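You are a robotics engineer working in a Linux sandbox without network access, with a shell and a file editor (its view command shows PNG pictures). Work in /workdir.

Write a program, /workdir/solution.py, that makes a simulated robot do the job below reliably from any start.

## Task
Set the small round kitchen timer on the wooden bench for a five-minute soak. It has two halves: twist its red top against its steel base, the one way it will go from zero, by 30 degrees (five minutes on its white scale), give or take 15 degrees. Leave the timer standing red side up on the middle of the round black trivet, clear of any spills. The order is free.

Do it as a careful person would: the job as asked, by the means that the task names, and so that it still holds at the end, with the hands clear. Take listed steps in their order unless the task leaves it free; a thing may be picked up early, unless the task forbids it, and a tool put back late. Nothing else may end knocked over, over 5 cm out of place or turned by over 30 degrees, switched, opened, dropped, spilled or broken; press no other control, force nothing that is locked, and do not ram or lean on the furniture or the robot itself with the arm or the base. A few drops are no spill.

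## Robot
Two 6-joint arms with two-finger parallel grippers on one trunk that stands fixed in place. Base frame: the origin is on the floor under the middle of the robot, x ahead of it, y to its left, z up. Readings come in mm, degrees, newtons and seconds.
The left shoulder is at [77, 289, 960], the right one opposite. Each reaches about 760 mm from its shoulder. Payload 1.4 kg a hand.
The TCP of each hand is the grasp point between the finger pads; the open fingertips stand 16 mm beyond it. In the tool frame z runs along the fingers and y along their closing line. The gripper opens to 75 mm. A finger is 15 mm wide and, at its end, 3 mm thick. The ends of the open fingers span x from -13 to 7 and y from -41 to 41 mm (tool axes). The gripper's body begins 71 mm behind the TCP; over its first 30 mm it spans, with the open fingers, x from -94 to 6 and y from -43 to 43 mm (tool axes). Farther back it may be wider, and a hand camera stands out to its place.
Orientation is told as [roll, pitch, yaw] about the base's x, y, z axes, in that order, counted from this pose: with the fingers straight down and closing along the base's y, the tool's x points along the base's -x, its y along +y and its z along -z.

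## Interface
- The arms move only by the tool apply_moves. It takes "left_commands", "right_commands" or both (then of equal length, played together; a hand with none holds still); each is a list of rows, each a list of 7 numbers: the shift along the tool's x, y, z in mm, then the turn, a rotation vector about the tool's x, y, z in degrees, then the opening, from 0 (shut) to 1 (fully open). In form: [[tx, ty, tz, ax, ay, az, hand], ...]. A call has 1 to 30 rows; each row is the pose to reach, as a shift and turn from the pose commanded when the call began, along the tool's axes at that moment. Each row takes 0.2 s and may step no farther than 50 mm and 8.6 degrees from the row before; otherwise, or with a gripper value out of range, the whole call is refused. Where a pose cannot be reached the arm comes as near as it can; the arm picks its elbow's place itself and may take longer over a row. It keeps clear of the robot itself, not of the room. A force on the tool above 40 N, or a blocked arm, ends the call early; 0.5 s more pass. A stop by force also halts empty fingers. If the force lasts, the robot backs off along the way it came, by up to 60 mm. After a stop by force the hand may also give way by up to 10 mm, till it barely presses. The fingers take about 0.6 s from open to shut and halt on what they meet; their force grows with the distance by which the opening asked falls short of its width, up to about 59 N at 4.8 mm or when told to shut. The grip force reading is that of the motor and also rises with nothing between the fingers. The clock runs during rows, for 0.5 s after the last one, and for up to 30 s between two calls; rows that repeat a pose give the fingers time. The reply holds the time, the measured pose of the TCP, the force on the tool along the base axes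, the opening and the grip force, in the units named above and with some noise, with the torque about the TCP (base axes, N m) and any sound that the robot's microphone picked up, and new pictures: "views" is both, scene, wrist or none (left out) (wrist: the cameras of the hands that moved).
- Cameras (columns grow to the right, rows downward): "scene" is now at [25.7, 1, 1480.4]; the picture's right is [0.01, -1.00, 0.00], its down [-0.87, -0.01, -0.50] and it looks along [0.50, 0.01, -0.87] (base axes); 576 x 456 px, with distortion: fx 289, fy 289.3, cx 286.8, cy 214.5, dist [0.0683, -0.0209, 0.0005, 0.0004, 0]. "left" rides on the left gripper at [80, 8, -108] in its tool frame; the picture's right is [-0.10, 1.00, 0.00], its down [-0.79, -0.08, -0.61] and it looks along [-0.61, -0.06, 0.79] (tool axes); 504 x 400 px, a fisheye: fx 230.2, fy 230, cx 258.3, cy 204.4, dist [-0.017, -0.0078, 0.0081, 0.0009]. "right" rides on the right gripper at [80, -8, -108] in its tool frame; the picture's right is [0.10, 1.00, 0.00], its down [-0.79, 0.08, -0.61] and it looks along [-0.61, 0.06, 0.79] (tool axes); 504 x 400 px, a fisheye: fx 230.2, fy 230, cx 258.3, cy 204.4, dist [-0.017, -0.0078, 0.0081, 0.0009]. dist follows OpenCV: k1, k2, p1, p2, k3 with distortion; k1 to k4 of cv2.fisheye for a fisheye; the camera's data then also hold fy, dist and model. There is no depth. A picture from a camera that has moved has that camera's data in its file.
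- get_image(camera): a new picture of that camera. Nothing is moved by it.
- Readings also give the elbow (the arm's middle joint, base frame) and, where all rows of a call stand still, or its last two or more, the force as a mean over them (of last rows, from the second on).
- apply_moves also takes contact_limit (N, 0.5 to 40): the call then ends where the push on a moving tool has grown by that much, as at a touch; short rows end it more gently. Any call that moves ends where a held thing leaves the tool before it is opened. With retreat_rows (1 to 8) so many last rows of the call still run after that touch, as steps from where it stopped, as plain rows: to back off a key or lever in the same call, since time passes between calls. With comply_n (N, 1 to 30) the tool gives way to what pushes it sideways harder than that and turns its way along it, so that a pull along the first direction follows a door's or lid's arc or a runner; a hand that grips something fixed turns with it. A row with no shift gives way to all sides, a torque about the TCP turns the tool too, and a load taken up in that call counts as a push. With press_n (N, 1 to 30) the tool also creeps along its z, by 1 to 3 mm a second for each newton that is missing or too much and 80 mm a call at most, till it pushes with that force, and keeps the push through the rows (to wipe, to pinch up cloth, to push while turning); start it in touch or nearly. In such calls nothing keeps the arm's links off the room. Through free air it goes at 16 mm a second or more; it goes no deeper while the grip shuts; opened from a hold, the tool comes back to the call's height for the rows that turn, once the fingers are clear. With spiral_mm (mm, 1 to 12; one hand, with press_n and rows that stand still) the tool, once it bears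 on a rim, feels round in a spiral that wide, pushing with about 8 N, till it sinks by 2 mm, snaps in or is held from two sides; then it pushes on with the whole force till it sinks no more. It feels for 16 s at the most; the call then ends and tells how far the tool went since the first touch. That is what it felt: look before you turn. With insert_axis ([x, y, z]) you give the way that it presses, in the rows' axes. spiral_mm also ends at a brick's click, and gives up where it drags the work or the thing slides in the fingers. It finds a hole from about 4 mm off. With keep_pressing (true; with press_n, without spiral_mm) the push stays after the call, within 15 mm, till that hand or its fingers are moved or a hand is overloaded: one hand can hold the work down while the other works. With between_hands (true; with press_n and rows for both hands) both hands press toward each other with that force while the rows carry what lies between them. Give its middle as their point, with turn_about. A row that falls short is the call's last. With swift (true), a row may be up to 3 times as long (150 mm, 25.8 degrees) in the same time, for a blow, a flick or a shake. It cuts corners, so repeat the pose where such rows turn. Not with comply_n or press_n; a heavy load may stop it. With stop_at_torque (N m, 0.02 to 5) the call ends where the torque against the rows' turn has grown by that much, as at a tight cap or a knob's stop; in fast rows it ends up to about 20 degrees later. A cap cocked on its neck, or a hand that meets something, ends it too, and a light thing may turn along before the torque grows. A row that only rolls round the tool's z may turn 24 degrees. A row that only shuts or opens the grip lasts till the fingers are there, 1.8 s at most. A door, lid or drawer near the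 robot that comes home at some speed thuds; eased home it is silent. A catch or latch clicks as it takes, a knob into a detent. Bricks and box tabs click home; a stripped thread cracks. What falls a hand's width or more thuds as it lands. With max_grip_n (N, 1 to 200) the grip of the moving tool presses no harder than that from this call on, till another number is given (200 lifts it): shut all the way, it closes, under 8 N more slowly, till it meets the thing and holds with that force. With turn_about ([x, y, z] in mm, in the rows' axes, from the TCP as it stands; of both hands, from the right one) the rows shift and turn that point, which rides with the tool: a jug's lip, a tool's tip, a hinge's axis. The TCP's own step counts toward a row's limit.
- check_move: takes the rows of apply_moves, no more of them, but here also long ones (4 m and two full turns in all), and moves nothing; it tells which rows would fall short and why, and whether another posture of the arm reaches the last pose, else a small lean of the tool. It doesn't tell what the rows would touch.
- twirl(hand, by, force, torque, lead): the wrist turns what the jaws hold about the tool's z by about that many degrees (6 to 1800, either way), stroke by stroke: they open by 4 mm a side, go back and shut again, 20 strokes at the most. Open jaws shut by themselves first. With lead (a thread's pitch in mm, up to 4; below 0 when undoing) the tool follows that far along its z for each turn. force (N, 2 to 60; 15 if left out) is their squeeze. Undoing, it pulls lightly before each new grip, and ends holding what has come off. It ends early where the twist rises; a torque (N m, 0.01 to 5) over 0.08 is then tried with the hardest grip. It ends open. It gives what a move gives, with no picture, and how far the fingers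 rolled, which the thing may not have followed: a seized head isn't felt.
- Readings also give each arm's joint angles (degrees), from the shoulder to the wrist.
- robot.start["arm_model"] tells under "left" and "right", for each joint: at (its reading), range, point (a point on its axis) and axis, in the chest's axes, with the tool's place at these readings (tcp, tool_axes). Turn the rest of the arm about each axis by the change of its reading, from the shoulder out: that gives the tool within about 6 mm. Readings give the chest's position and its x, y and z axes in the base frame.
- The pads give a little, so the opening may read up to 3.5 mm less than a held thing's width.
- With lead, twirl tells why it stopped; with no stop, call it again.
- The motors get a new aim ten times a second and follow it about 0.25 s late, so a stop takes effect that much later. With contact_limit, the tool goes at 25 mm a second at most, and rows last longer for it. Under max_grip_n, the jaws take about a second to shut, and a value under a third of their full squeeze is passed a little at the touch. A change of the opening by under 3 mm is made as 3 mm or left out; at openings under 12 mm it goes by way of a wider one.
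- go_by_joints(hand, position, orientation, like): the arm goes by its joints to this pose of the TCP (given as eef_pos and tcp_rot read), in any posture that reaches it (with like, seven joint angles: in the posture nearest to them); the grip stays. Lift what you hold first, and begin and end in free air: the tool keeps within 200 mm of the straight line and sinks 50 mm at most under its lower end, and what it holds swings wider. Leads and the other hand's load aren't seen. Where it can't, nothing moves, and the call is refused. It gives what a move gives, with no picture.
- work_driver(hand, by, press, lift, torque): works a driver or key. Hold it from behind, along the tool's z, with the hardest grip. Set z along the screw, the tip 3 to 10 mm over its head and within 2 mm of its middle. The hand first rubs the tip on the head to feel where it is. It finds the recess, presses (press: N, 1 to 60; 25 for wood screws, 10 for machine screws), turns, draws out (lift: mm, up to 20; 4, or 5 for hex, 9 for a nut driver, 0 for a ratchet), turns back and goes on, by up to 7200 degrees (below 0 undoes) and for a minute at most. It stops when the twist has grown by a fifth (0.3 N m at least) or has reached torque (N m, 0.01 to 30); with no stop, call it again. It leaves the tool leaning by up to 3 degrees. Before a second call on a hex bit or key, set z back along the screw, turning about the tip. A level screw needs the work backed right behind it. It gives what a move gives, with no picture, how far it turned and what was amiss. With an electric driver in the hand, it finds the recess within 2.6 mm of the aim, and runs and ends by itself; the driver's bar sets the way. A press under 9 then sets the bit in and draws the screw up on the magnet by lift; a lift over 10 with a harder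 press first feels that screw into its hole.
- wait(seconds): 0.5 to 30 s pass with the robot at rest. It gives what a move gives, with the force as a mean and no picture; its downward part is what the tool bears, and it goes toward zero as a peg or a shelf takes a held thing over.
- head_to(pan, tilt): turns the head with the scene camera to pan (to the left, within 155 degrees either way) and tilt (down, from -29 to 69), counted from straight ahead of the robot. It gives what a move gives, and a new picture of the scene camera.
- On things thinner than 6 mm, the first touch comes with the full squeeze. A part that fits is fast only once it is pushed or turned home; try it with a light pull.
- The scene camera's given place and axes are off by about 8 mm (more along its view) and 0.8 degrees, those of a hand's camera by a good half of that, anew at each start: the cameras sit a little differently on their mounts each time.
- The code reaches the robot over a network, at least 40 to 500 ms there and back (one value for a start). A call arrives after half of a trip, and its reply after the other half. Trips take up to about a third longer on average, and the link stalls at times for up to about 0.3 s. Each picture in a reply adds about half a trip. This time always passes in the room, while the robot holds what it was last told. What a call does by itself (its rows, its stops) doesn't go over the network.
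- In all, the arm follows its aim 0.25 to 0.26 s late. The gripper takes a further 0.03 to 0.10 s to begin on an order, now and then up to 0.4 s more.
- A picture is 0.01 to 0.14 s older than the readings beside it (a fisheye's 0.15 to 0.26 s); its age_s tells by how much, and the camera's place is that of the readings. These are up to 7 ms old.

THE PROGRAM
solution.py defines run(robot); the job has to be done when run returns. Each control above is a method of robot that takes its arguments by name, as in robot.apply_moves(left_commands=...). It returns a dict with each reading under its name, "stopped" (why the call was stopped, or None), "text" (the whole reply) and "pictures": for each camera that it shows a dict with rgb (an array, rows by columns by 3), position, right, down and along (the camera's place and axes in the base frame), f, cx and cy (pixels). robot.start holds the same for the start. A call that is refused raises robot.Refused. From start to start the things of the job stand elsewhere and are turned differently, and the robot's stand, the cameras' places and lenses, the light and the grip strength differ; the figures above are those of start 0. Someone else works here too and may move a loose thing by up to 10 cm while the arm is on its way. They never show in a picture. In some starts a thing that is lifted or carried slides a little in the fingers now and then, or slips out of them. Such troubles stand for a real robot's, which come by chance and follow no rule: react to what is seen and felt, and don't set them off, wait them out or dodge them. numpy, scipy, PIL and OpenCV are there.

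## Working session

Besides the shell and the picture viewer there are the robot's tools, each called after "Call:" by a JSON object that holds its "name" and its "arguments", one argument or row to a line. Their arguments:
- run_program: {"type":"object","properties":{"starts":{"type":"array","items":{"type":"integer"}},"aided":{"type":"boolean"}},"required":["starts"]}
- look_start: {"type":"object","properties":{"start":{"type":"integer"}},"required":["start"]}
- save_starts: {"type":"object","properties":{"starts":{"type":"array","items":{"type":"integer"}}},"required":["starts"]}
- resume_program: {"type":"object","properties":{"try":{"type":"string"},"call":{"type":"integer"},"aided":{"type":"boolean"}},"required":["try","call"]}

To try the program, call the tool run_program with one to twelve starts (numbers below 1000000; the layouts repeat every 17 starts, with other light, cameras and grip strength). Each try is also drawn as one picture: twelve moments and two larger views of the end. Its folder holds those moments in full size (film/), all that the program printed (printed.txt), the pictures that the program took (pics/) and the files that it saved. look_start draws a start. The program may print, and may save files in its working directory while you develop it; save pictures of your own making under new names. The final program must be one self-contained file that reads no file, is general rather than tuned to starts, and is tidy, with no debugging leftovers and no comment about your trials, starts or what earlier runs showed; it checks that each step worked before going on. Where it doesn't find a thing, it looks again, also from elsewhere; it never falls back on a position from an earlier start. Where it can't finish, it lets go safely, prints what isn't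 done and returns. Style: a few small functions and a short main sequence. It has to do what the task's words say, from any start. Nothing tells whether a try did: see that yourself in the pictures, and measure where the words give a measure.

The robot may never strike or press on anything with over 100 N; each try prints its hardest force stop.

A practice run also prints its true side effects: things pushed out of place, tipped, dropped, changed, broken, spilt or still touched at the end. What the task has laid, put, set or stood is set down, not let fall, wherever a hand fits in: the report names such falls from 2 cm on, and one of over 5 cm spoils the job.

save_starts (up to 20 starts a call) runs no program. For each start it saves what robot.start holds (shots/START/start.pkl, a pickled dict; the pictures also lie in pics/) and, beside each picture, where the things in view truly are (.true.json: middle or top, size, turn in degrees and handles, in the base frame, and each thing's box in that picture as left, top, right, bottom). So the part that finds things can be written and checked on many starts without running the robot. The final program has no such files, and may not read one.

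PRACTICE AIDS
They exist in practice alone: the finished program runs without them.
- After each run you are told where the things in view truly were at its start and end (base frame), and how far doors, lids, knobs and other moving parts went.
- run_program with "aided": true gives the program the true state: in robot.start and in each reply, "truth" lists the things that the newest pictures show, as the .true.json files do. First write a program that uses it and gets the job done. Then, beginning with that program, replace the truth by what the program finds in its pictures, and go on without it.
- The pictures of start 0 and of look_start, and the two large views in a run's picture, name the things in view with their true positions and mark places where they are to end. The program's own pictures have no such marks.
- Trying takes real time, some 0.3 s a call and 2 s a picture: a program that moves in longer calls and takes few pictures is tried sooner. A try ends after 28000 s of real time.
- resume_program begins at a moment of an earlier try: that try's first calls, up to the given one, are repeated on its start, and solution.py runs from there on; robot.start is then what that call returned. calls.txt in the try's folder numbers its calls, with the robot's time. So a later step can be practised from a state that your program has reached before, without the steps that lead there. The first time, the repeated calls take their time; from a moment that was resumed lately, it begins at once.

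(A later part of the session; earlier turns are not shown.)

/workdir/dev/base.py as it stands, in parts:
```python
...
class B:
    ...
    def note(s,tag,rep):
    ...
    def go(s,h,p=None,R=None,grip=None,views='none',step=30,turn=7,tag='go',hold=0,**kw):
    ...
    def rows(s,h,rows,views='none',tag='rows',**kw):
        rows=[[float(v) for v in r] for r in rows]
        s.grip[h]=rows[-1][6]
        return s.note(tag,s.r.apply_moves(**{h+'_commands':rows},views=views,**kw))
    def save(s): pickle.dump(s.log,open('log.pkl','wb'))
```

Call:
{"name": "run_program", "arguments": {
  "starts": [2],
  "aided": true
}}

```text
start 2: the program ran to its end; ended at 17 s after 13 calls; force stops 0; side effects: none; picture: runs/002_start2/film.png
truly, at the start (base frame, mm): dial middle [523.0, 65.0, 788.0], turned to 0.0 degrees (shut 0.0, open 355.0); kitchen timer middle [523.0, 65.0, 757.0], turned -103.0 degrees; trivet top [485.0, -115.0, 758.0], turned -148.0 degrees; trivet middle [485.0, -115.0, 749.0], turned -148.0 degrees
truly, at the end (base frame, mm): dial middle [576.0, 46.0, 788.0], turned to 0.0 degrees (shut 0.0, open 355.0); kitchen timer middle [576.0, 46.0, 757.0], turned -102.0 degrees; trivet top [485.0, -115.0, 758.0], turned -148.0 degrees; trivet middle [485.0, -115.0, 749.0], turned -148.0 degrees; airlock middle [705.0, -16.0, 758.0], turned 90.0 degrees; measuring jug middle [730.0, 160.0, 812.0], turned -90.0 degrees; hydrometer middle [775.0, -68.0, 747.0], turned 90.0 degrees; measuring cylinder middle [835.0, 60.0, 865.0], turned -90.0 degrees; ladle middle [790.0, -170.0, 784.0], turned -178.0 degrees; enamel bowl middle [730.0, 380.0, 773.0], turned 0.0 degrees
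truly, parts that move: dial turns from 0 (shut) to 355 (open) degrees: 0 at the start, 0 to 0 on the way, 0 at the end
99.7, -328.6, 997.6] [-0.1, 0.4, -0.1] F [1.1, 0.5, -0.3] M [0.03, -0.04, -0.05] w 74.9 0.1
go t 8.4 None  dial [523.0, 65.0, 788.0] now 0.0 base [523.0, 65.0, 757.0] yaw -103.0 tilt 0
     left [474.9, 80.9, 889.3] [-0.5, -1.0, -0.1] F [2.0, -1.4, 0.1] M [-0.01, 0.02, 0.08] w 74.9 0.0
     right [299.7, -328.6, 997.7] [-0.1, 0.4, -0.1] F [0.9, 0.4, -1.5] M [0.02, -0.01, -0.05] w 74.9 0.0
go t 9.5 None  dial [523.0, 65.0, 788.0] now 0.0 base [523.0, 65.0, 757.0] yaw -103.0 tilt 0
     left [477.6, 81.7, 882.4] [-0.5, -1.0, -3.0] F [5.8, -3.9, 0.3] M [0.05, 0.06, 0.09] w 74.9 0.0
     right [299.7, -328.2, 997.7] [-0.1, 0.5, -0.1] F [-0.5, 0.7, -2.3] M [0.04, -0.01, 0.0] w 74.9 0.1
go t 10.7 None  dial [523.0, 65.0, 788.0] now 0.0 base [523.0, 65.0, 757.0] yaw -103.0 tilt 0
     left [481.6, 81.9, 881.5] [-0.6, -1.9, -9.3] F [-4.7, 1.8, -0.2] M [-0.03, -0.08, 0.07] w 74.9 0.1
     right [299.7, -328.5, 997.8] [-0.1, 0.4, -0.1] F [1.2, -0.5, -1.4] M [-0.03, 0.01, 0.01] w 74.9 0.1
go t 11.8 None  dial [523.0, 65.0, 788.0] now 0.0 base [523.0, 65.0, 757.0] yaw -103.0 tilt 0
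     left [484.3, 81.4, 875.6] [-0.5, -2.3, -19.7] F [-4.7, 2.2, -0.3] M [-0.03, -0.09, 0.0] w 74.9 0.0
     right [299.7, -328.5, 997.8] [-0.1, 0.4, -0.1] F [0.0, -0.2, -1.6] M [0.0, -0.02, 0.0] w 74.9 0.0
go t 12.8 None  dial [523.0, 65.0, 788.0] now 0.0 base [523.0, 65.0, 757.0] yaw -103.0 tilt 0
     left [483.4, 81.4, 867.4] [-0.4, -1.7, -19.2] F [3.3, -1.4, 0.1] M [0.04, 0.02, -0.04] w 74.9 0.1
     right [299.8, -328.5, 997.8] [-0.1, 0.4, -0.1] F [0.7, 1.3, -1.4] M [-0.01, -0.05, -0.04] w 74.9 0.0
go t 13.9 None  dial [523.0, 65.0, 788.0] now 0.0 base [523.0, 65.0, 757.0] yaw -103.0 tilt 0
     left [486.4, 75.9, 866.2] [-0.9, -2.2, -9.9] F [3.9, -2.9, -0.3] M [0.07, 0.02, 0.01] w 74.9 0.1
     right [299.8, -328.5, 997.9] [-0.1, 0.4, -0.1] F [0.5, 0.2, -0.8] M [0.0, -0.02, -0.02] w 74.9 0.2
go t 14.9 None  dial [523.0, 65.0, 788.0] now 0.0 base [523.0, 65.0, 757.0] yaw -103.0 tilt 0
     left [485.4, 78.1, 859.2] [-0.6, -1.3, -9.3] F [-5.9, 2.6, -0.3] M [-0.02, -0.08, -0.05] w 74.9 0.0
     right [299.8, -328.5, 997.9] [-0.1, 0.4, -0.1] F [0.3, 0.7, -1.0] M [0.01, -0.07, -0.01] w 74.9 0.1
go t 16.6 None  dial [576.0, 46.0, 788.0] now 0.0 base [576.0, 46.0, 757.0] yaw -102.0 tilt 0
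     left [525.7, 66.4, 833.1] [-0.1, -29.6, 0.4] F [6.6, -2.5, -1.5] M [0.03, 0.05, -0.07] w 74.9 0.0
     right [299.8, -328.5, 998.0] [-0.1, 0.4, -0.1] F [0.6, 0.1, -2.1] M [0.03, 0.0, 0.04] w 74.9 0.0
```

```bash
cd /workdir; ls -R runs/002_start2; cat runs/002_start2/printed.txt | cut -c1-220; cat runs/002_start2/calls.txt | cut -c1-300
```

```text
runs/002_start2:
calls.txt
film
film.png
log.pkl
pics
printed.txt
solution.py

runs/002_start2/film:
00_0s.png
01_2s.png
02_2s.png
03_4s.png
04_4s.png
05_6s.png
06_6s.png
07_12s.png
08_12s.png
09_17s.png
10_17s.png
11_17s.png

runs/002_start2/pics:
000_left.json
000_left.png
000_right.json
000_right.png
000_scene.json
000_scene.png
001_scene.json
001_scene.png
002_left.json
002_left.png
002_scene.json
002_scene.png
003_left.json
003_left.png
004_left.json
004_left.png
004_scene.json
004_scene.png
005_left.json
005_left.png
007_left.json
007_left.png
008_left.json
008_left.png
009_left.json
009_left.png
012_left.json
012_left.png
014_left.json
014_left.png
014_scene.json
014_scene.png
['Refused', 'start']
go t 2.0 None  dial [523.0, 65.0, 788.0] now 0.0 base [523.0, 65.0, 757.0] yaw -103.0 tilt 0
     left [305.8, 136.8, 1008.1] [0.1, -0.4, -0.1] F [-0.8, 0.4, -1.2] M [0.0, 0.0, -0.04] w 74.9 0.0
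     right [299.5, -328.1, 997.5] [0.0, 0.5, -0.2] F [1.9, 0.1, -0.5] M [0.02, -0.06, -0.02] w 74.9 0.1
go t 4.0 None  dial [523.0, 65.0, 788.0] now 0.0 base [523.0, 65.0, 757.0] yaw -103.0 tilt 0
     left [440.9, 90.9, 941.4] [-0.2, -1.1, 0.1] F [-7.5, 3.0, -2.5] M [-0.02, -0.03, 0.03] w 74.9 0.1
     right [299.6, -328.1, 997.5] [0.0, 0.5, -0.2] F [0.6, -0.1, -1.4] M [0.01, -0.02, -0.07] w 74.9 0.0
t: 4.0
left_eef_pos: [440.9, 90.9, 941.4]
left_tcp_rot: [-0.2, -1.1, 0.1]
left_contact_force: [-7.5, 3.0, -2.5]
left_moment: [-0.02, -0.03, 0.03]
left_gripper_width: 74.9
left_grip_force: 0.1
left_joint angles: [26.3, 50.0, 0.0, 41.7, 87.3, 90.3, 26.4]
left_elbow: [259.0, 200.9, 1130.1]
left hand out of reach, approached as far as the arm can: row 6 (row 6: joint 4 at its end (1 is at the shoulder); short by 10.0 mm and 0.0 degrees)
right_eef_pos: [299.6, -328.1, 997.5]
right_tcp_rot: [0.0, 0.5, -0.2]
right_contact_force: [0.6, -0.1, -1.4]
right_moment: [0.01, -0.02, -0.07]
right_gripper_width: 74.9
right_grip_force: 0.0
right_joint angles: [-5.6, 3.3, 0.0, 97.3, 79.9, 90.1, -5.4]
right_elbow: [94.8, -302.8, 1224.2]
left joints allow a turn about the tool's z of: [10.0, -90.0]
chest position: [-0.0, 0.2, 959.9]
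chest axes: [[1.0, 0.0, 0.0], [0.0, 1.0, 0.0], [0.0, 0.0, 1.0]]
head pan, tilt: [-13.4, 47.7]
go t 5.2 None  dial [523.0, 65.0, 788.0] now 0.0 base [523.0, 65.0, 757.0] yaw -103.0 tilt 0
     left [455.4, 86.7, 922.3] [-0.2, -1.0, 0.1] F [-12.1, 6.3, -2.9] M [0.02, -0.04, 0.05] w 74.9 0.1
     right [299.6, -328.5, 997.6] [-0.1, 0.5, -0.1] F [0.1, 0.3, -1.6] M [0.0, -0.03, 0.01] w 74.9 0.1
go t 6.4 None  dial [523.0, 65.0, 788.0] now 0.0 base [523.0, 65.0, 757.0] yaw -103.0 tilt 0
     left [469.5, 81.5, 898.5] [-0.1, -1.0, 0.1] F [-6.5, 4.1, -2.2] M [0.0, -0.07, 0.05] w 74.9 0.1
     right [299.6, -328.5, 997.6] [-0.1, 0.5, -0.1] F [0.5, 0.7, -0.9] M [0.01, -0.05, -0.01] w 74.9 0.1
go t 7.4 None  dial [523.0, 65.0, 788.0] now 0.0 base [523.0, 65.0, 757.0] yaw -103.0 tilt 0
     left [472.3, 81.4, 896.9] [-0.6, -1.1, 0.2] F [-6.7, 2.5, -1.9] M [-0.05, -0.07, 0.08] w 74.9 0.1
     right [299.7, -328.6, 997.6] [-0.1, 0.4, -0.1] F [1.1, 0.5, -0.3] M [0.03, -0.04, -0.05] w 74.9 0.1
go t 8.4 None  dial [523.0, 65.0, 788.0] now 0.0 base [523.0, 65.0, 757.0] yaw -103.0 tilt 0
     left [474.9, 80.9, 889.3] [-0.5, -1.0, -0.1] F [2.0, -1.4, 0.1] M [-0.01, 0.02, 0.08] w 74.9 0.0
     right [299.7, -328.6, 997.7] [-0.1, 0.4, -0.1] F [0.9, 0.4, -1.5] M [0.02, -0.01, -0.05] w 74.9 0.0
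go t 9.5 None  dial [523.0, 65.0, 788.0] now 0.0 base [523.0, 65.0, 757.0] yaw -103.0 tilt 0
     left [477.6, 81.7, 882.4] [-0.5, -1.0, -3.0] F [5.8, -3.9, 0.3] M [0.05, 0.06, 0.09] w 74.9 0.0
     right [299.7, -328.2, 997.7] [-0.1, 0.5, -0.1] F [-0.5, 0.7, -2.3] M [0.04, -0.01, 0.0] w 74.9 0.1
go t 10.7 None  dial [523.0, 65.0, 788.0] now 0.0 base [523.0, 65.0, 757.0] yaw -103.0 tilt 0
     left [481.6, 81.9, 881.5] [-0.6, -1.9, -9.3] F [-4.7, 1.8, -0.2] M [-0.03, -0.08, 0.07] w 74.9 0.1
     right [299.7, -328.5, 997.8] [-0.1, 0.4, -0.1] F [1.2, -0.5, -1.4] M [-0.03, 0.01, 0.01] w 74.9 0.1
go t 11.8 None  dial [523.0, 65.0, 788.0] now 0.0 base [523.0, 65.0, 757.0] yaw -103.0 tilt 0
     left [484.3, 81.4, 875.6] [-0.5, -2.3, -19.7] F [-4.7, 2.2, -0.3] M [-0.03, -0.09, 0.0] w 74.9 0.0
     right [299.7, -328.5, 997.8] [-0.1, 0.4, -0.1] F [0.0, -0.2, -1.6] M [0.0, -0.02, 0.0] w 74.9 0.0
go t 12.8 None  dial [523.0, 65.0, 788.0] now 0.0 base [523.0, 65.0, 757.0] yaw -103.0 tilt 0
     left [483.4, 81.4, 867.4] [-0.4, -1.7, -19.2] F [3.3, -1.4, 0.1] M [0.04, 0.02, -0.04] w 74.9 0.1
     right [299.8, -328.5, 997.8] [-0.1, 0.4, -0.1] F [0.7, 1.3, -1.4] M [-0.01, -0.05, -0.04] w 74.9 0.0
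go t 13.9 None  dial [523.0, 65.0, 788.0] now 0.0 base [523.0, 65.0, 757.0] yaw -103.0 tilt 0
     left [486.4, 75.9, 866.2] [-0.9, -2.2, -9.9] F [3.9, -2.9, -0.3] M [0.07, 0.02, 0.01] w 74.9 0.1
     right [299.8, -328.5, 997.9] [-0.1, 0.4, -0.1] F [0.5, 0.2, -0.8] M [0.0, -0.02, -0.02] w 74.9 0.2
go t 14.9 None  dial [523.0, 65.0, 788.0] now 0.0 base [523.0, 65.0, 757.0] yaw -103.0 tilt 0
     left [485.4, 78.1, 859.2] [-0.6, -1.3, -9.3] F [-5.9, 2.6, -0.3] M [-0.02, -0.08, -0.05] w 74.9 0.0
     right [299.8, -328.5, 997.9] [-0.1, 0.4, -0.1] F [0.3, 0.7, -1.0] M [0.01, -0.07, -0.01] w 74.9 0.1
go t 16.6 None  dial [576.0, 46.0, 788.0] now 0.0 base [576.0, 46.0, 757.0] yaw -102.0 tilt 0
     left [525.7, 66.4, 833.1] [-0.1, -29.6, 0.4] F [6.6, -2.5, -1.5] M [0.03, 0.05, -0.07] w 74.9 0.0
     right [299.8, -328.5, 998.0] [-0.1, 0.4, -0.1] F [0.6, 0.1, -2.1] M [0.03, 0.0, 0.04] w 74.9 0.0
1 2.0 s apply_moves
2 4.0 s apply_moves
3 5.2 s apply_moves
4 6.4 s apply_moves
5 7.4 s apply_moves
6 8.4 s apply_moves
7 9.5 s apply_moves
8 10.7 s apply_moves
9 11.8 s apply_moves
10 12.8 s apply_moves
11 13.9 s apply_moves
12 14.9 s apply_moves
13 16.6 s apply_moves
```

View /workdir/runs/002_start2/film.png

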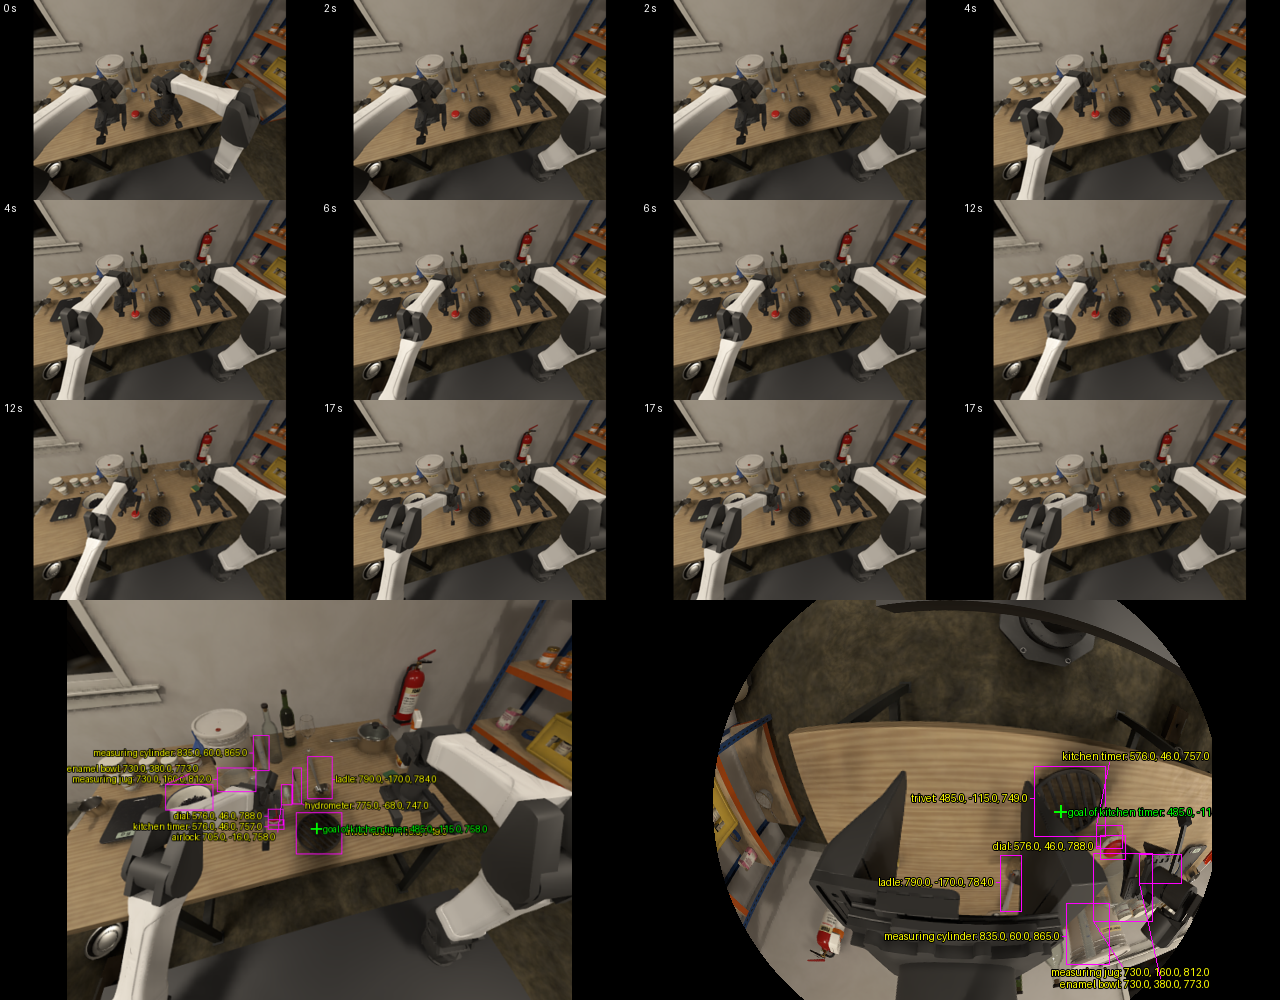

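```bash
cd /workdir; python3 -c "
import cv2,numpy as np
d='runs/002_start2/pics/'
a=[cv2.resize(cv2.imread(d+n),None,fx=1.7,fy=1.7,interpolation=cv2.INTER_CUBIC) for n in ['012_left.png','014_left.png']]
cv2.imwrite('dev/v.png',np.hstack(a))
"
cat > dev/kin.py <<'EOF'
import numpy as np, pickle
from scipy.spatial.transform import Rotation as Rot
from scipy.optimize import least_squares
DOWN=np.diag([-1.,1.,-1.])
def rpy(r,p,y): return Rot.from_euler('xyz',[r,p,y],degrees=True).as_matrix()@DOWN
class Arm:
    def __init__(s,start,h):
        m=start['arm_model'][h]; s.idx=[0,1,3,4,5,6]
        s.at=np.array(m['at'])[s.idx]; s.rng=np.array(m['range'])[s.idx]
        s.pt=np.array(m['point'])[s.idx]+np.array(start['chest position']); s.ax=np.array(m['axis'])[s.idx]
        s.tcp=np.array(m['tcp'])+np.array(start['chest position']); s.R=np.array(m['tool_axes']).T
    def chain(s,q):
        R=np.eye(3); t=np.zeros(3); pts=[]; axs=[]
        for k in range(6):
            pts.append(R@s.pt[k]+t); axs.append(R@s.ax[k])
            Rk=Rot.from_rotvec(s.ax[k]/np.linalg.norm(s.ax[k])*(q[k]-s.at[k]),degrees=True).as_matrix()
            t=t+R@(s.pt[k]-Rk@s.pt[k]); R=R@Rk
        return R@s.tcp+t,R@s.R,np.array(pts),np.array(axs)
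    def ik(s,p,R,q0=None):
        q=np.array(s.at if q0 is None else q0,float)
        for it in range(60):
            pp,RR,pts,axs=s.chain(q)
            e=np.r_[p-pp,200*Rot.from_matrix(R@RR.T).as_rotvec()]
            if np.linalg.norm(e)<0.05: break
            J=np.vstack([np.cross(axs,pp-pts).T,200*axs.T])
            dq=np.degrees(np.linalg.solve(J.T@J+25*np.eye(6),J.T@e))
            q=np.clip(q+dq/max(1,abs(dq).max()/25),s.rng[:,0]-20,s.rng[:,1]+20)
        m=np.minimum(q-s.rng[:,0],s.rng[:,1]-q)
        return q,np.linalg.norm(e),m.min()
EOF
python3 -c "
import sys; sys.path.insert(0,'dev')
from kin import *
np.set_printoptions(precision=1,suppress=True,linewidth=200)
st=pickle.load(open('shots/2/start.pkl','rb'))
log=pickle.load(open('runs/002_start2/log.pkl','rb'))
A=Arm(st,'left')
for tag,r in log:
    q=np.array(r['left_joint angles'])[A.idx]
    p,R,_,_=A.chain(q); print(q,p-r['left_eef_pos'],Rot.from_matrix(R@rpy(*r['left_tcp_rot']).T).as_rotvec(degrees=True))
print(A.pt)
for z in (760,790,830,870,920):
  for tilt in (0,5,10,15,20,30,45):
    ok=[r for r in range(200,900,10) if (lambda o:o[1]<1 and o[2]>3)(A.ik(np.array([60+r,300,z]),rpy(0,-tilt,0)))]
    print(z,tilt,ok[:1],ok[-1:])
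"
```

```text
[29.5 13.4 83.1 83.2 90.3 29.4] [ 0.2  0.4 -0.1] [ 0. -0.  0.]
[26.3 50.  41.7 87.3 90.3 26.4] [-0.3  0.4 -0.1] [0.  0.1 0. ]
[26.  55.7 35.7 87.7 90.3 26. ] [-0.1  0.3 -0.6] [ 0.1  0.1 -0.1]
[25.8 62.3 28.4 88.3 90.3 25.9] [0.4 0.2 0.1] [-0.1 -0.   0. ]
[25.6 63.1 27.2 88.5 89.9 25.8] [-0.2 -0.1  0.2] [-0.   0.1  0. ]
[25.5 64.4 26.6 88.  90.  25.5] [-0.1  0.5 -0.5] [0.1 0.1 0.1]
[25.5 65.6 25.7 87.5 89.9 22.5] [ 0.3  0.2 -0. ] [-0.  -0.1  0. ]
[25.8 67.3 22.5 88.2 89.9 16.5] [ 0.1  0.2 -0.4] [-0.1  0.   0. ]
[26.6 69.  20.2 88.4 89.8  6.9] [-0.4 -0.1  0.5] [-0.  -0.1  0. ]
[26.6 68.9 22.5 86.9 89.8  7.4] [-0.4 -0.   0.1] [0. 0. 0.]
[26.2 70.5 19.5 87.6 89.8 16.2] [0.2 0.1 0.1] [ 0.  -0.1 -0.1]
[26.  70.6 21.2 86.8 89.8 16.6] [-0.2  0.1 -0.5] [ 0.   0.  -0.1]
[ 29.   45.9  75.8  32.  104.   26.1] [-0.1  0.2  0.2] [0.1 0.  0. ]
[[  60.   300.2  919. ]
 [  77.4  290.3  959.9]
 [ 130.7  260.1 1216.7]
 [ 348.3  136.6 1248.5]
 [ 383.   117.  1174.7]
 [ 348.8  136.5 1139.2]]
760 0 [200] [490]
760 5 [200] [510]
760 10 [200] [530]
760 15 [200] [550]
760 20 [200] [570]
760 30 [200] [610]
760 45 [260] [670]
790 0 [200] [480]
790 5 [200] [500]
790 10 [200] [530]
790 15 [200] [550]
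790 20 [200] [570]
790 30 [200] [610]
790 45 [260] [670]
830 0 [200] [470]
830 5 [200] [500]
830 10 [200] [520]
830 15 [200] [540]
830 20 [200] [560]
830 30 [200] [610]
830 45 [230] [670]
870 0 [200] [460]
870 5 [200] [480]
870 10 [200] [510]
870 15 [200] [530]
870 20 [200] [550]
870 30 [200] [600]
870 45 [200] [660]
920 0 [200] [430]
920 5 [200] [460]
920 10 [200] [490]
920 15 [200] [510]
920 20 [200] [530]
920 30 [200] [580]
920 45 [200] [650]
```

View /workdir/dev/v.png

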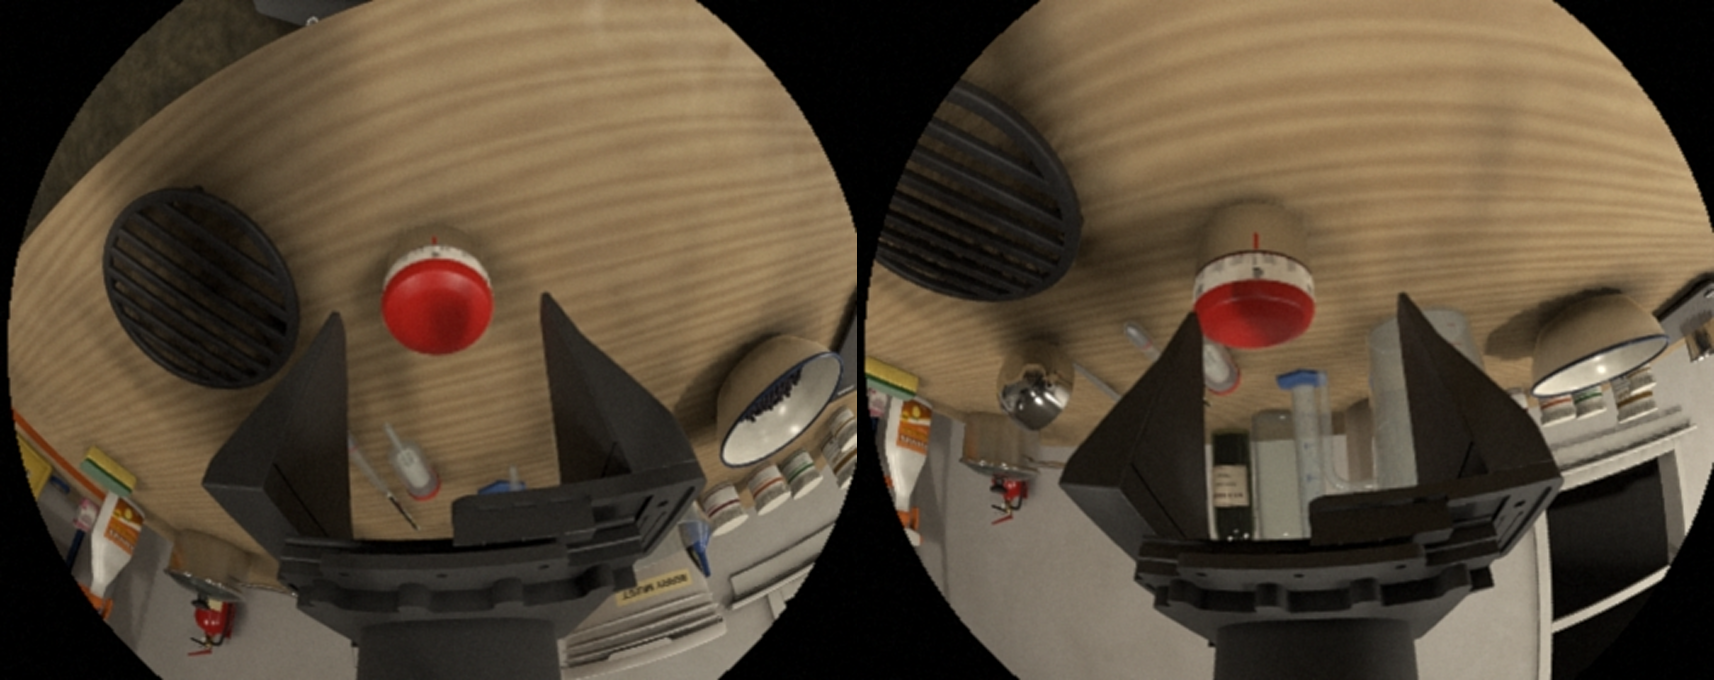

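```bash
cd /workdir; python3 -c "
import cv2,numpy as np
d='runs/002_start2/pics/'
a=cv2.imread(d+'012_left.png')[115:225,200:310]
b=cv2.imread(d+'014_left.png')[105:215,180:290]
cv2.imwrite('dev/v.png',np.hstack([cv2.resize(x,None,fx=8,fy=8,interpolation=cv2.INTER_CUBIC) for x in (a,b)]))
"; cat runs/002_start2/pics/014_left.json
```

```text
{"position": [401.4, 73.6, 887.0], "right": [0.078, 0.9959, 0.0467], "down": [0.3833, -0.0732, 0.9207], "along": [0.9204, -0.0538, -0.3874], "f": 230.2, "cx": 258.3, "cy": 204.4, "fy": 230.0, "dist": [-0.017, -0.0078, 0.0081, 0.0009], "model": "fisheye", "age_s": 0.186}
```

View /workdir/dev/v.png

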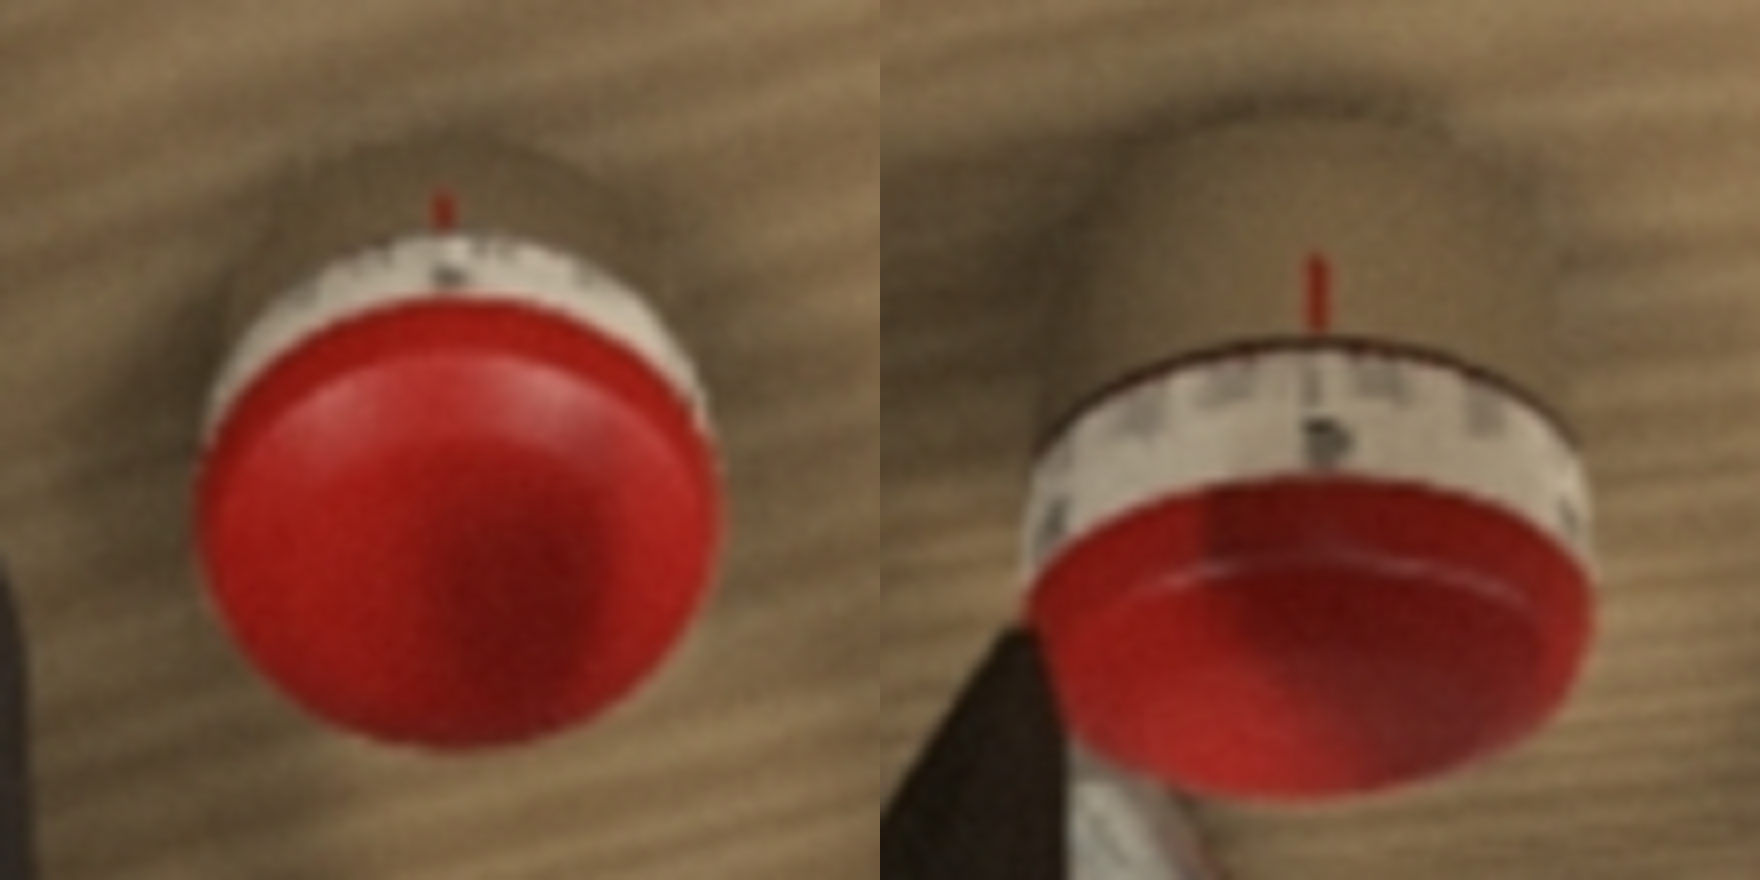

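```bash
cd /workdir; cat > dev/vis.py <<'EOF'
import numpy as np, cv2
from scipy.optimize import least_squares
from scipy.spatial.transform import Rotation as Rot
from scipy.ndimage import map_coordinates
def axes(pic): return np.array([pic['right'],pic['down'],pic['along']],float).T
def Kmat(pic): return np.array([[pic['f'],0,pic['cx']],[0,pic['fy'],pic['cy']],[0,0,1.]])
def rays(pic,px):
    px=np.asarray(px,float).reshape(-1,2)
    m=(px-[pic['cx'],pic['cy']])/[pic['f'],pic['fy']]
    k=np.asarray(pic['dist'],float)
    if pic['model']=='fisheye':
        rd=np.maximum(np.linalg.norm(m,axis=1),1e-9); th=rd.copy()
        for _ in range(8): th=rd/(1+k[0]*th**2+k[1]*th**4+k[2]*th**6+k[3]*th**8)
        v=np.c_[m*(np.sin(th)/rd)[:,None],np.cos(th)]
    else:
        u=cv2.undistortPoints(px[:,None],Kmat(pic),k)[:,0]
        v=np.c_[u,np.ones(len(u))]
    v=v@axes(pic).T
    return v/np.linalg.norm(v,axis=1)[:,None]
def project(pic,P):
    P=np.asarray(P,float); v=(P.reshape(-1,3)-pic['position'])@axes(pic); k=np.asarray(pic['dist'],float)
    if pic['model']=='fisheye':
        r=np.maximum(np.hypot(v[:,0],v[:,1]),1e-9); th=np.arctan2(r,v[:,2])
        m=v[:,:2]*(th*(1+k[0]*th**2+k[1]*th**4+k[2]*th**6+k[3]*th**8)/r)[:,None]
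    else:
        x,y=(v[:,:2]/np.maximum(v[:,2:],1e-3)).T; r2=np.minimum(x*x+y*y,3); g=1+k[0]*r2+k[1]*r2**2+k[4]*r2**3
        m=np.c_[x*g+2*k[2]*x*y+k[3]*(r2+2*x*x),y*g+k[2]*(r2+2*y*y)+2*k[3]*x*y]
    return (m*[pic['f'],pic['fy']]+[pic['cx'],pic['cy']]).reshape(P.shape[:-1]+(2,))
def sample(img,px): return map_coordinates(img,[px[...,1],px[...,0]],order=1,mode='nearest')
def red_mask(rgb):
    f=cv2.GaussianBlur(rgb.astype(np.float32),(0,0),0.7); r,g,b=f.transpose(2,0,1)
    return ((r>1.9*g+6)&(r>1.6*b+6)&(r>35)).astype(np.uint8)
def red_blobs(pic,least=25):
    m=cv2.morphologyEx(red_mask(pic['rgb']),cv2.MORPH_OPEN,np.ones((3,3),np.uint8))
    cs,_=cv2.findContours(m,cv2.RETR_EXTERNAL,cv2.CHAIN_APPROX_NONE)
    return [c[:,0].astype(float) for c in cs if cv2.contourArea(c)>=least]
def outline(pic,contour,n=90):
    f=pic['rgb'].astype(np.float32); red=f[...,0]-1.25*f[...,1]; green=f[...,1]
    hull=cv2.convexHull(contour.astype(np.float32))[:,0]
    hull=np.vstack([hull,hull[:1]]); L=np.r_[0,np.cumsum(np.linalg.norm(np.diff(hull,axis=0),axis=1))]
    t=np.linspace(0,L[-1],n,endpoint=False)
    P=np.c_[np.interp(t,L,hull[:,0]),np.interp(t,L,hull[:,1])]
    tg=np.roll(P,-2,0)-np.roll(P,2,0); nr=np.c_[tg[:,1],-tg[:,0]]; nr/=np.linalg.norm(nr,axis=1)[:,None]
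    nr*=np.sign(np.sum(nr*(P-P.mean(0))))
    s=np.arange(-3,4.01,.25); Q=P[:,None]+s[None,:,None]*nr[:,None]
    v=sample(red,Q); g=sample(green,Q)
    vin=v[:,:4].mean(1); vout=v[:,-4:].mean(1)
    frac=np.clip((v-vout[:,None])/np.maximum(vin-vout,1)[:,None],0,1)
    off=s[0]+(frac.sum(1)-.5)*.25
    gin=g[:,:4].mean(1); gout=g[:,-4:].mean(1)
    good=(vin-vout>20)
    return P+off[:,None]*nr, good, gout-gin
ANG=np.linspace(0,2*np.pi,72,endpoint=False); CIRC=np.c_[np.cos(ANG),np.sin(ANG)]
def solid(profile): return np.vstack([np.c_[r*CIRC,np.full(len(CIRC),z)] for r,z in profile])
def misfit(pic,dirs,pts,pos,tilt):
    mid=dirs.mean(0); mid/=np.linalg.norm(mid); a=np.cross(mid,pic['right']); a/=np.linalg.norm(a); Bm=np.array([a,np.cross(mid,a),mid]).T
    o=dirs@Bm; o=o[:,:2]/o[:,2:]
    m=(Rot.from_rotvec([*tilt,0],degrees=True).apply(pts)+pos-pic['position'])@Bm; m=m[:,:2]/m[:,2:]
    return (o@CIRC.T-(m@CIRC.T).max(0)).max(1)*pic['f']
EOF
cat > dev/fitprof.py <<'EOF'
import sys,pickle; sys.path.insert(0,'dev')
from vis import *
np.set_printoptions(precision=2,suppress=True,linewidth=200)
D=[]
for d in sys.argv[1:]:
  for tag,r in pickle.load(open(d+'/log.pkl','rb')):
    for c in ('left','right'):
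        if c in r['pictures']:
            pic=r['pictures'][c]; T=[o for o in r['truth'] if o['name']=='dial']
            if not T: continue
            T=np.array(T[0]['centre'])-[0,0,48]
            u=project(pic,T+[0,0,55]); bl=red_blobs(pic,300)
            if not bl: continue
            b=min(bl,key=lambda c:np.linalg.norm(c.mean(0)-u))
            P,good,dg=outline(pic,b); good&=dg>15
            if good.mean()>.6: D.append((pic,rays(pic,P[good]),T))
def prof(x): return [(31.,49.),(x[0],x[1]),(x[2],x[3]),(x[4],x[5]),(.1,x[6])]
def res(x):
    pts=solid(prof(x[:7])); out=[]
    for k,(pic,d,T) in enumerate(D):
        y=x[7+5*k:12+5*k]; out+= [misfit(pic,d,pts,T+y[:3],y[3:]),y[3:]/30]
    return np.concatenate(out+[(x[:7]-x0[:7])*.05])
x0=np.r_[30,57,26,60,15,61.5,62,np.zeros(5*len(D))]
o=least_squares(res,x0,loss='soft_l1',f_scale=.5,max_nfev=40,diff_step=None)
print(o.x[:7],np.std(o.fun))
for k,(pic,d,T) in enumerate(D): print(len(d),pic['position']-T,o.x[7+5*k:12+5*k])
EOF
python3 dev/fitprof.py runs/002_start2
```

```text
[27.05 54.91 29.46 53.12 14.67 60.91 62.  ] 0.1174257151238303
90 [-165.7   34.2  307. ] [-3.41 -5.74 -0.96 -2.2  -0.12]
90 [-151.    30.1  287.9] [-3.28 -4.99 -0.25 -1.86 -0.25]
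90 [-136.8   24.3  264.3] [-3.13 -3.71  0.72 -1.62 -0.4 ]
90 [-134.2   25.   262.5] [-3.18 -4.04  0.6  -1.81 -0.34]
90 [-128.5   29.6  247.9] [-4.73 -3.3  -3.22 -1.62 -0.11]
90 [-123.9   39.5  245.9] [-4.47 -5.99  1.8  -2.17 -0.05]
90 [-116.9   53.2  239.5] [-3.13 -7.1  -0.2  -3.03 -0.31]
90 [-119.1   35.1  230.1] [-1.55 -2.79  1.82 -2.13 -0.82]
82 [-174.6   27.6  147. ] [ 0.23 -5.6   5.14 -2.41 -2.04]
```

```bash
cd /workdir; cat > dev/e2.py <<'EOF'
CAP=solid([(31,49),(29.5,54),(27,56),(15,60.9),(.1,62)])
def est(b,h,guess):
    pic=b.last['pictures'][h]; u=project(pic,np.array(guess)+[0,0,55]); bl=red_blobs(pic,200)
    c=min(bl,key=lambda c:np.linalg.norm(c.mean(0)-u))
    P,good,dg=outline(pic,c); d=rays(pic,P[good&(dg>10)])
    o=least_squares(lambda x:np.r_[misfit(pic,d,CAP,guess+x[:3],x[3:]),x[3:]/4],np.zeros(5),loss='soft_l1',f_scale=.5)
    print('   est',np.round(guess+o.x[:3],1),np.round(o.x[3:],1),len(d),np.std(o.fun))
    return guess+o.x[:3]
def run(robot):
    b=B(robot)
    T=np.array([o for o in robot.start['truth'] if o['name']=='kitchen timer'][0]['centre'])-[0,0,17]
    try:
        b.go('right',[300,-330,1000],rpy(0,0,0))
        Y=-30
        for pitch,z,back in ((-45,100,40),(-45,85,10),(-30,100,10),(-15,100,0),(0,130,-20),(0,100,0),(0,90,0)):
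            R=rpy(0,pitch,Y); u=np.array([np.cos(np.radians(Y)),np.sin(np.radians(Y)),0])
            b.go('left',T+[0,0,z]-back*u,R,views='wrist',hold=1); T=est(b,'left',T)
        b.go('left',T+[0,0,85],R,views='wrist',hold=1); T=est(b,'left',T)
        b.go('left',T+[0,0,70],R,views='wrist',hold=1,step=8); T=est(b,'left',T)
        b.go('left',T+[0,0,56],R,views='wrist',hold=1,step=8); T=est(b,'left',T)
        b.rows('left',[[0,0,0,0,0,0,0]]*3,views='both',tag='shut')
        b.rows('left',[[0,0,0,0,0,3*k,0] for k in range(1,11)],views='wrist',tag='turn')
        b.rows('left',[[0,0,0,0,0,0,0]]*10,views='wrist',tag='press',press_n=15)
        b.rows('left',[[0,0,0,0,0,0,0]]*8+[[0,0,0,0,0,3*k,0] for k in range(1,11)],views='wrist',tag='pressturn',press_n=15)
        b.rows('left',[[0,0,0,0,0,0,0]]*8+[[0,0,0,0,0,3*k,0] for k in range(1,11)],views='wrist',tag='pressturn',press_n=28)
        print(b.last['text'])
        b.rows('left',[[0,0,0,0,0,0,1]]*3,views='wrist',tag='open')
        b.rows('left',[[0,0,-10*k,0,0,0,1] for k in range(1,6)],views='wrist',tag='up')
        b.note('wait',robot.wait(seconds=30)); b.note('pic',robot.get_image(camera='left'))
    finally:
        b.save()
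EOF
cat dev/base.py dev/vis.py dev/e2.py > solution.py
```

```text
(no output)
```

Call:
{"name": "run_program", "arguments": {
  "starts": [0],
  "aided": true
}}

```text
start 0: the program crashed; ended at 68 s after 20 calls; force stops 0; side effects: timer/top is still touched; picture: runs/003_start0/film.png
truly, at the start (base frame, mm): dial middle [380.0, 21.0, 788.0], turned to 0.0 degrees (shut 0.0, open 355.0); kitchen timer middle [380.0, 21.0, 757.0], turned 91.0 degrees; trivet top [484.0, -146.0, 758.0], turned -77.0 degrees; trivet middle [484.0, -146.0, 749.0], turned -77.0 degrees; measuring jug middle [730.0, 160.0, 812.0], turned -90.0 degrees
truly, at the end (base frame, mm): dial middle [378.0, 32.0, 788.0], turned to 71.7 degrees (shut 0.0, open 355.0); kitchen timer middle [378.0, 32.0, 757.0], turned 77.0 degrees; trivet top [484.0, -146.0, 758.0], turned -77.0 degrees; trivet middle [484.0, -146.0, 749.0], turned -77.0 degrees; airlock middle [705.0, -16.0, 758.0], turned 90.0 degrees; hydrometer middle [775.0, -68.0, 747.0], turned 90.0 degrees; measuring jug middle [730.0, 160.0, 812.0], turned -90.0 degrees; ladle middle [790.0, -170.0, 784.0], turned -178.0 degrees
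truly, parts that move: dial turns from 0 (shut) to 355 (open) degrees: 0 at the start, 0 to 74.9 on the way, 71.7 at the end
7.0] yaw 77.0 tilt 0
     left [376.7, 16.8, 791.5] [-0.7, 2.6, -118.0] F [-4.6, -0.8, 30.5] M [0.05, 0.31, 0.17] w 60.9 57.9
     right [299.6, -330.1, 999.6] [0.1, 0.3, -0.2] F [2.1, 0.2, -0.4] M [0.0, 0.01, -0.02] w 75.0 0.1
t: 33.3
left_eef_pos: [376.7, 16.8, 791.5]
left_tcp_rot: [-0.7, 2.6, -118.0]
left_contact_force: [-4.6, -0.8, 30.5]
left_moment: [0.05, 0.31, 0.17]
left_gripper_width: 60.9
left_grip_force: 57.9
left_joint angles: [48.2, 47.8, 0.0, 81.2, 52.5, 92.2, -69.7]
left_elbow: [204.1, 138.9, 1136.9]
right_eef_pos: [299.6, -330.1, 999.6]
right_tcp_rot: [0.1, 0.3, -0.2]
right_contact_force: [2.1, 0.2, -0.4]
right_moment: [0.0, 0.01, -0.02]
right_gripper_width: 75.0
right_grip_force: 0.1
right_joint angles: [-6.2, 3.2, 0.0, 96.9, 80.2, 89.9, -6.0]
right_elbow: [95.0, -304.0, 1224.0]
left joints allow a turn about the tool's z of: [40.0, -200.0]
chest position: [-0.5, 0.1, 959.8]
chest axes: [[1.0, 0.0, 0.0005], [0.0, 1.0, 0.0], [-0.0005, 0.0, 1.0]]
head pan, tilt: [0.8, 60.1]
open t 35.1 None  dial [371.0, 35.0, 788.0] now 74.7 base [371.0, 35.0, 757.0] yaw 77.0 tilt 0
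     left [369.7, 26.6, 797.5] [-3.0, 4.1, -117.7] F [-0.2, -2.3, -1.0] M [-0.04, -0.02, 0.01] w 75.0 0.1
     right [299.6, -330.1, 999.6] [0.1, 0.3, -0.2] F [1.2, 0.9, 0.4] M [-0.02, 0.04, -0.04] w 75.0 0.1
up t 36.9 None  dial [377.0, 32.0, 788.0] now 74.8 base [377.0, 32.0, 757.0] yaw 77.0 tilt 0
     left [376.7, 15.1, 768.1] [-3.0, 4.6, -117.4] F [-2.7, 2.1, 0.3] M [0.01, -0.06, 0.03] w 75.0 0.2
     right [299.6, -330.1, 999.6] [0.1, 0.2, -0.2] F [1.9, 0.1, 0.1] M [-0.01, 0.0, -0.02] w 75.0 0.0
wait t 67.6 None  dial [378.0, 32.0, 788.0] now 71.7 base [378.0, 32.0, 757.0] yaw 77.0 tilt 0
     left [377.1, 14.1, 768.6] [-3.0, 4.4, -117.4] F [-2.4, 2.0, -0.2] M [0.04, -0.07, 0.07] w 75.0 0.0
     right [299.6, -330.3, 999.9] [0.1, 0.2, -0.2] F [0.8, -0.1, 0.8] M [-0.02, 0.03, -0.02] w 75.0 0.1
Traceback (most recent call last):
  File "solution.py", line 121, in run
    b.note('wait',robot.wait(seconds=30)); b.note('pic',robot.get_image(camera='left'))
                                           ~~~~~~^^^^^^^^^^^^^^^^^^^^^^^^^^^^^^^^^^^^^^
  File "solution.py", line 15, in note
    print(tag,'t',rep['t'],rep['stopped'],t)
                  ~~~^^^^^
KeyError: 't'
```

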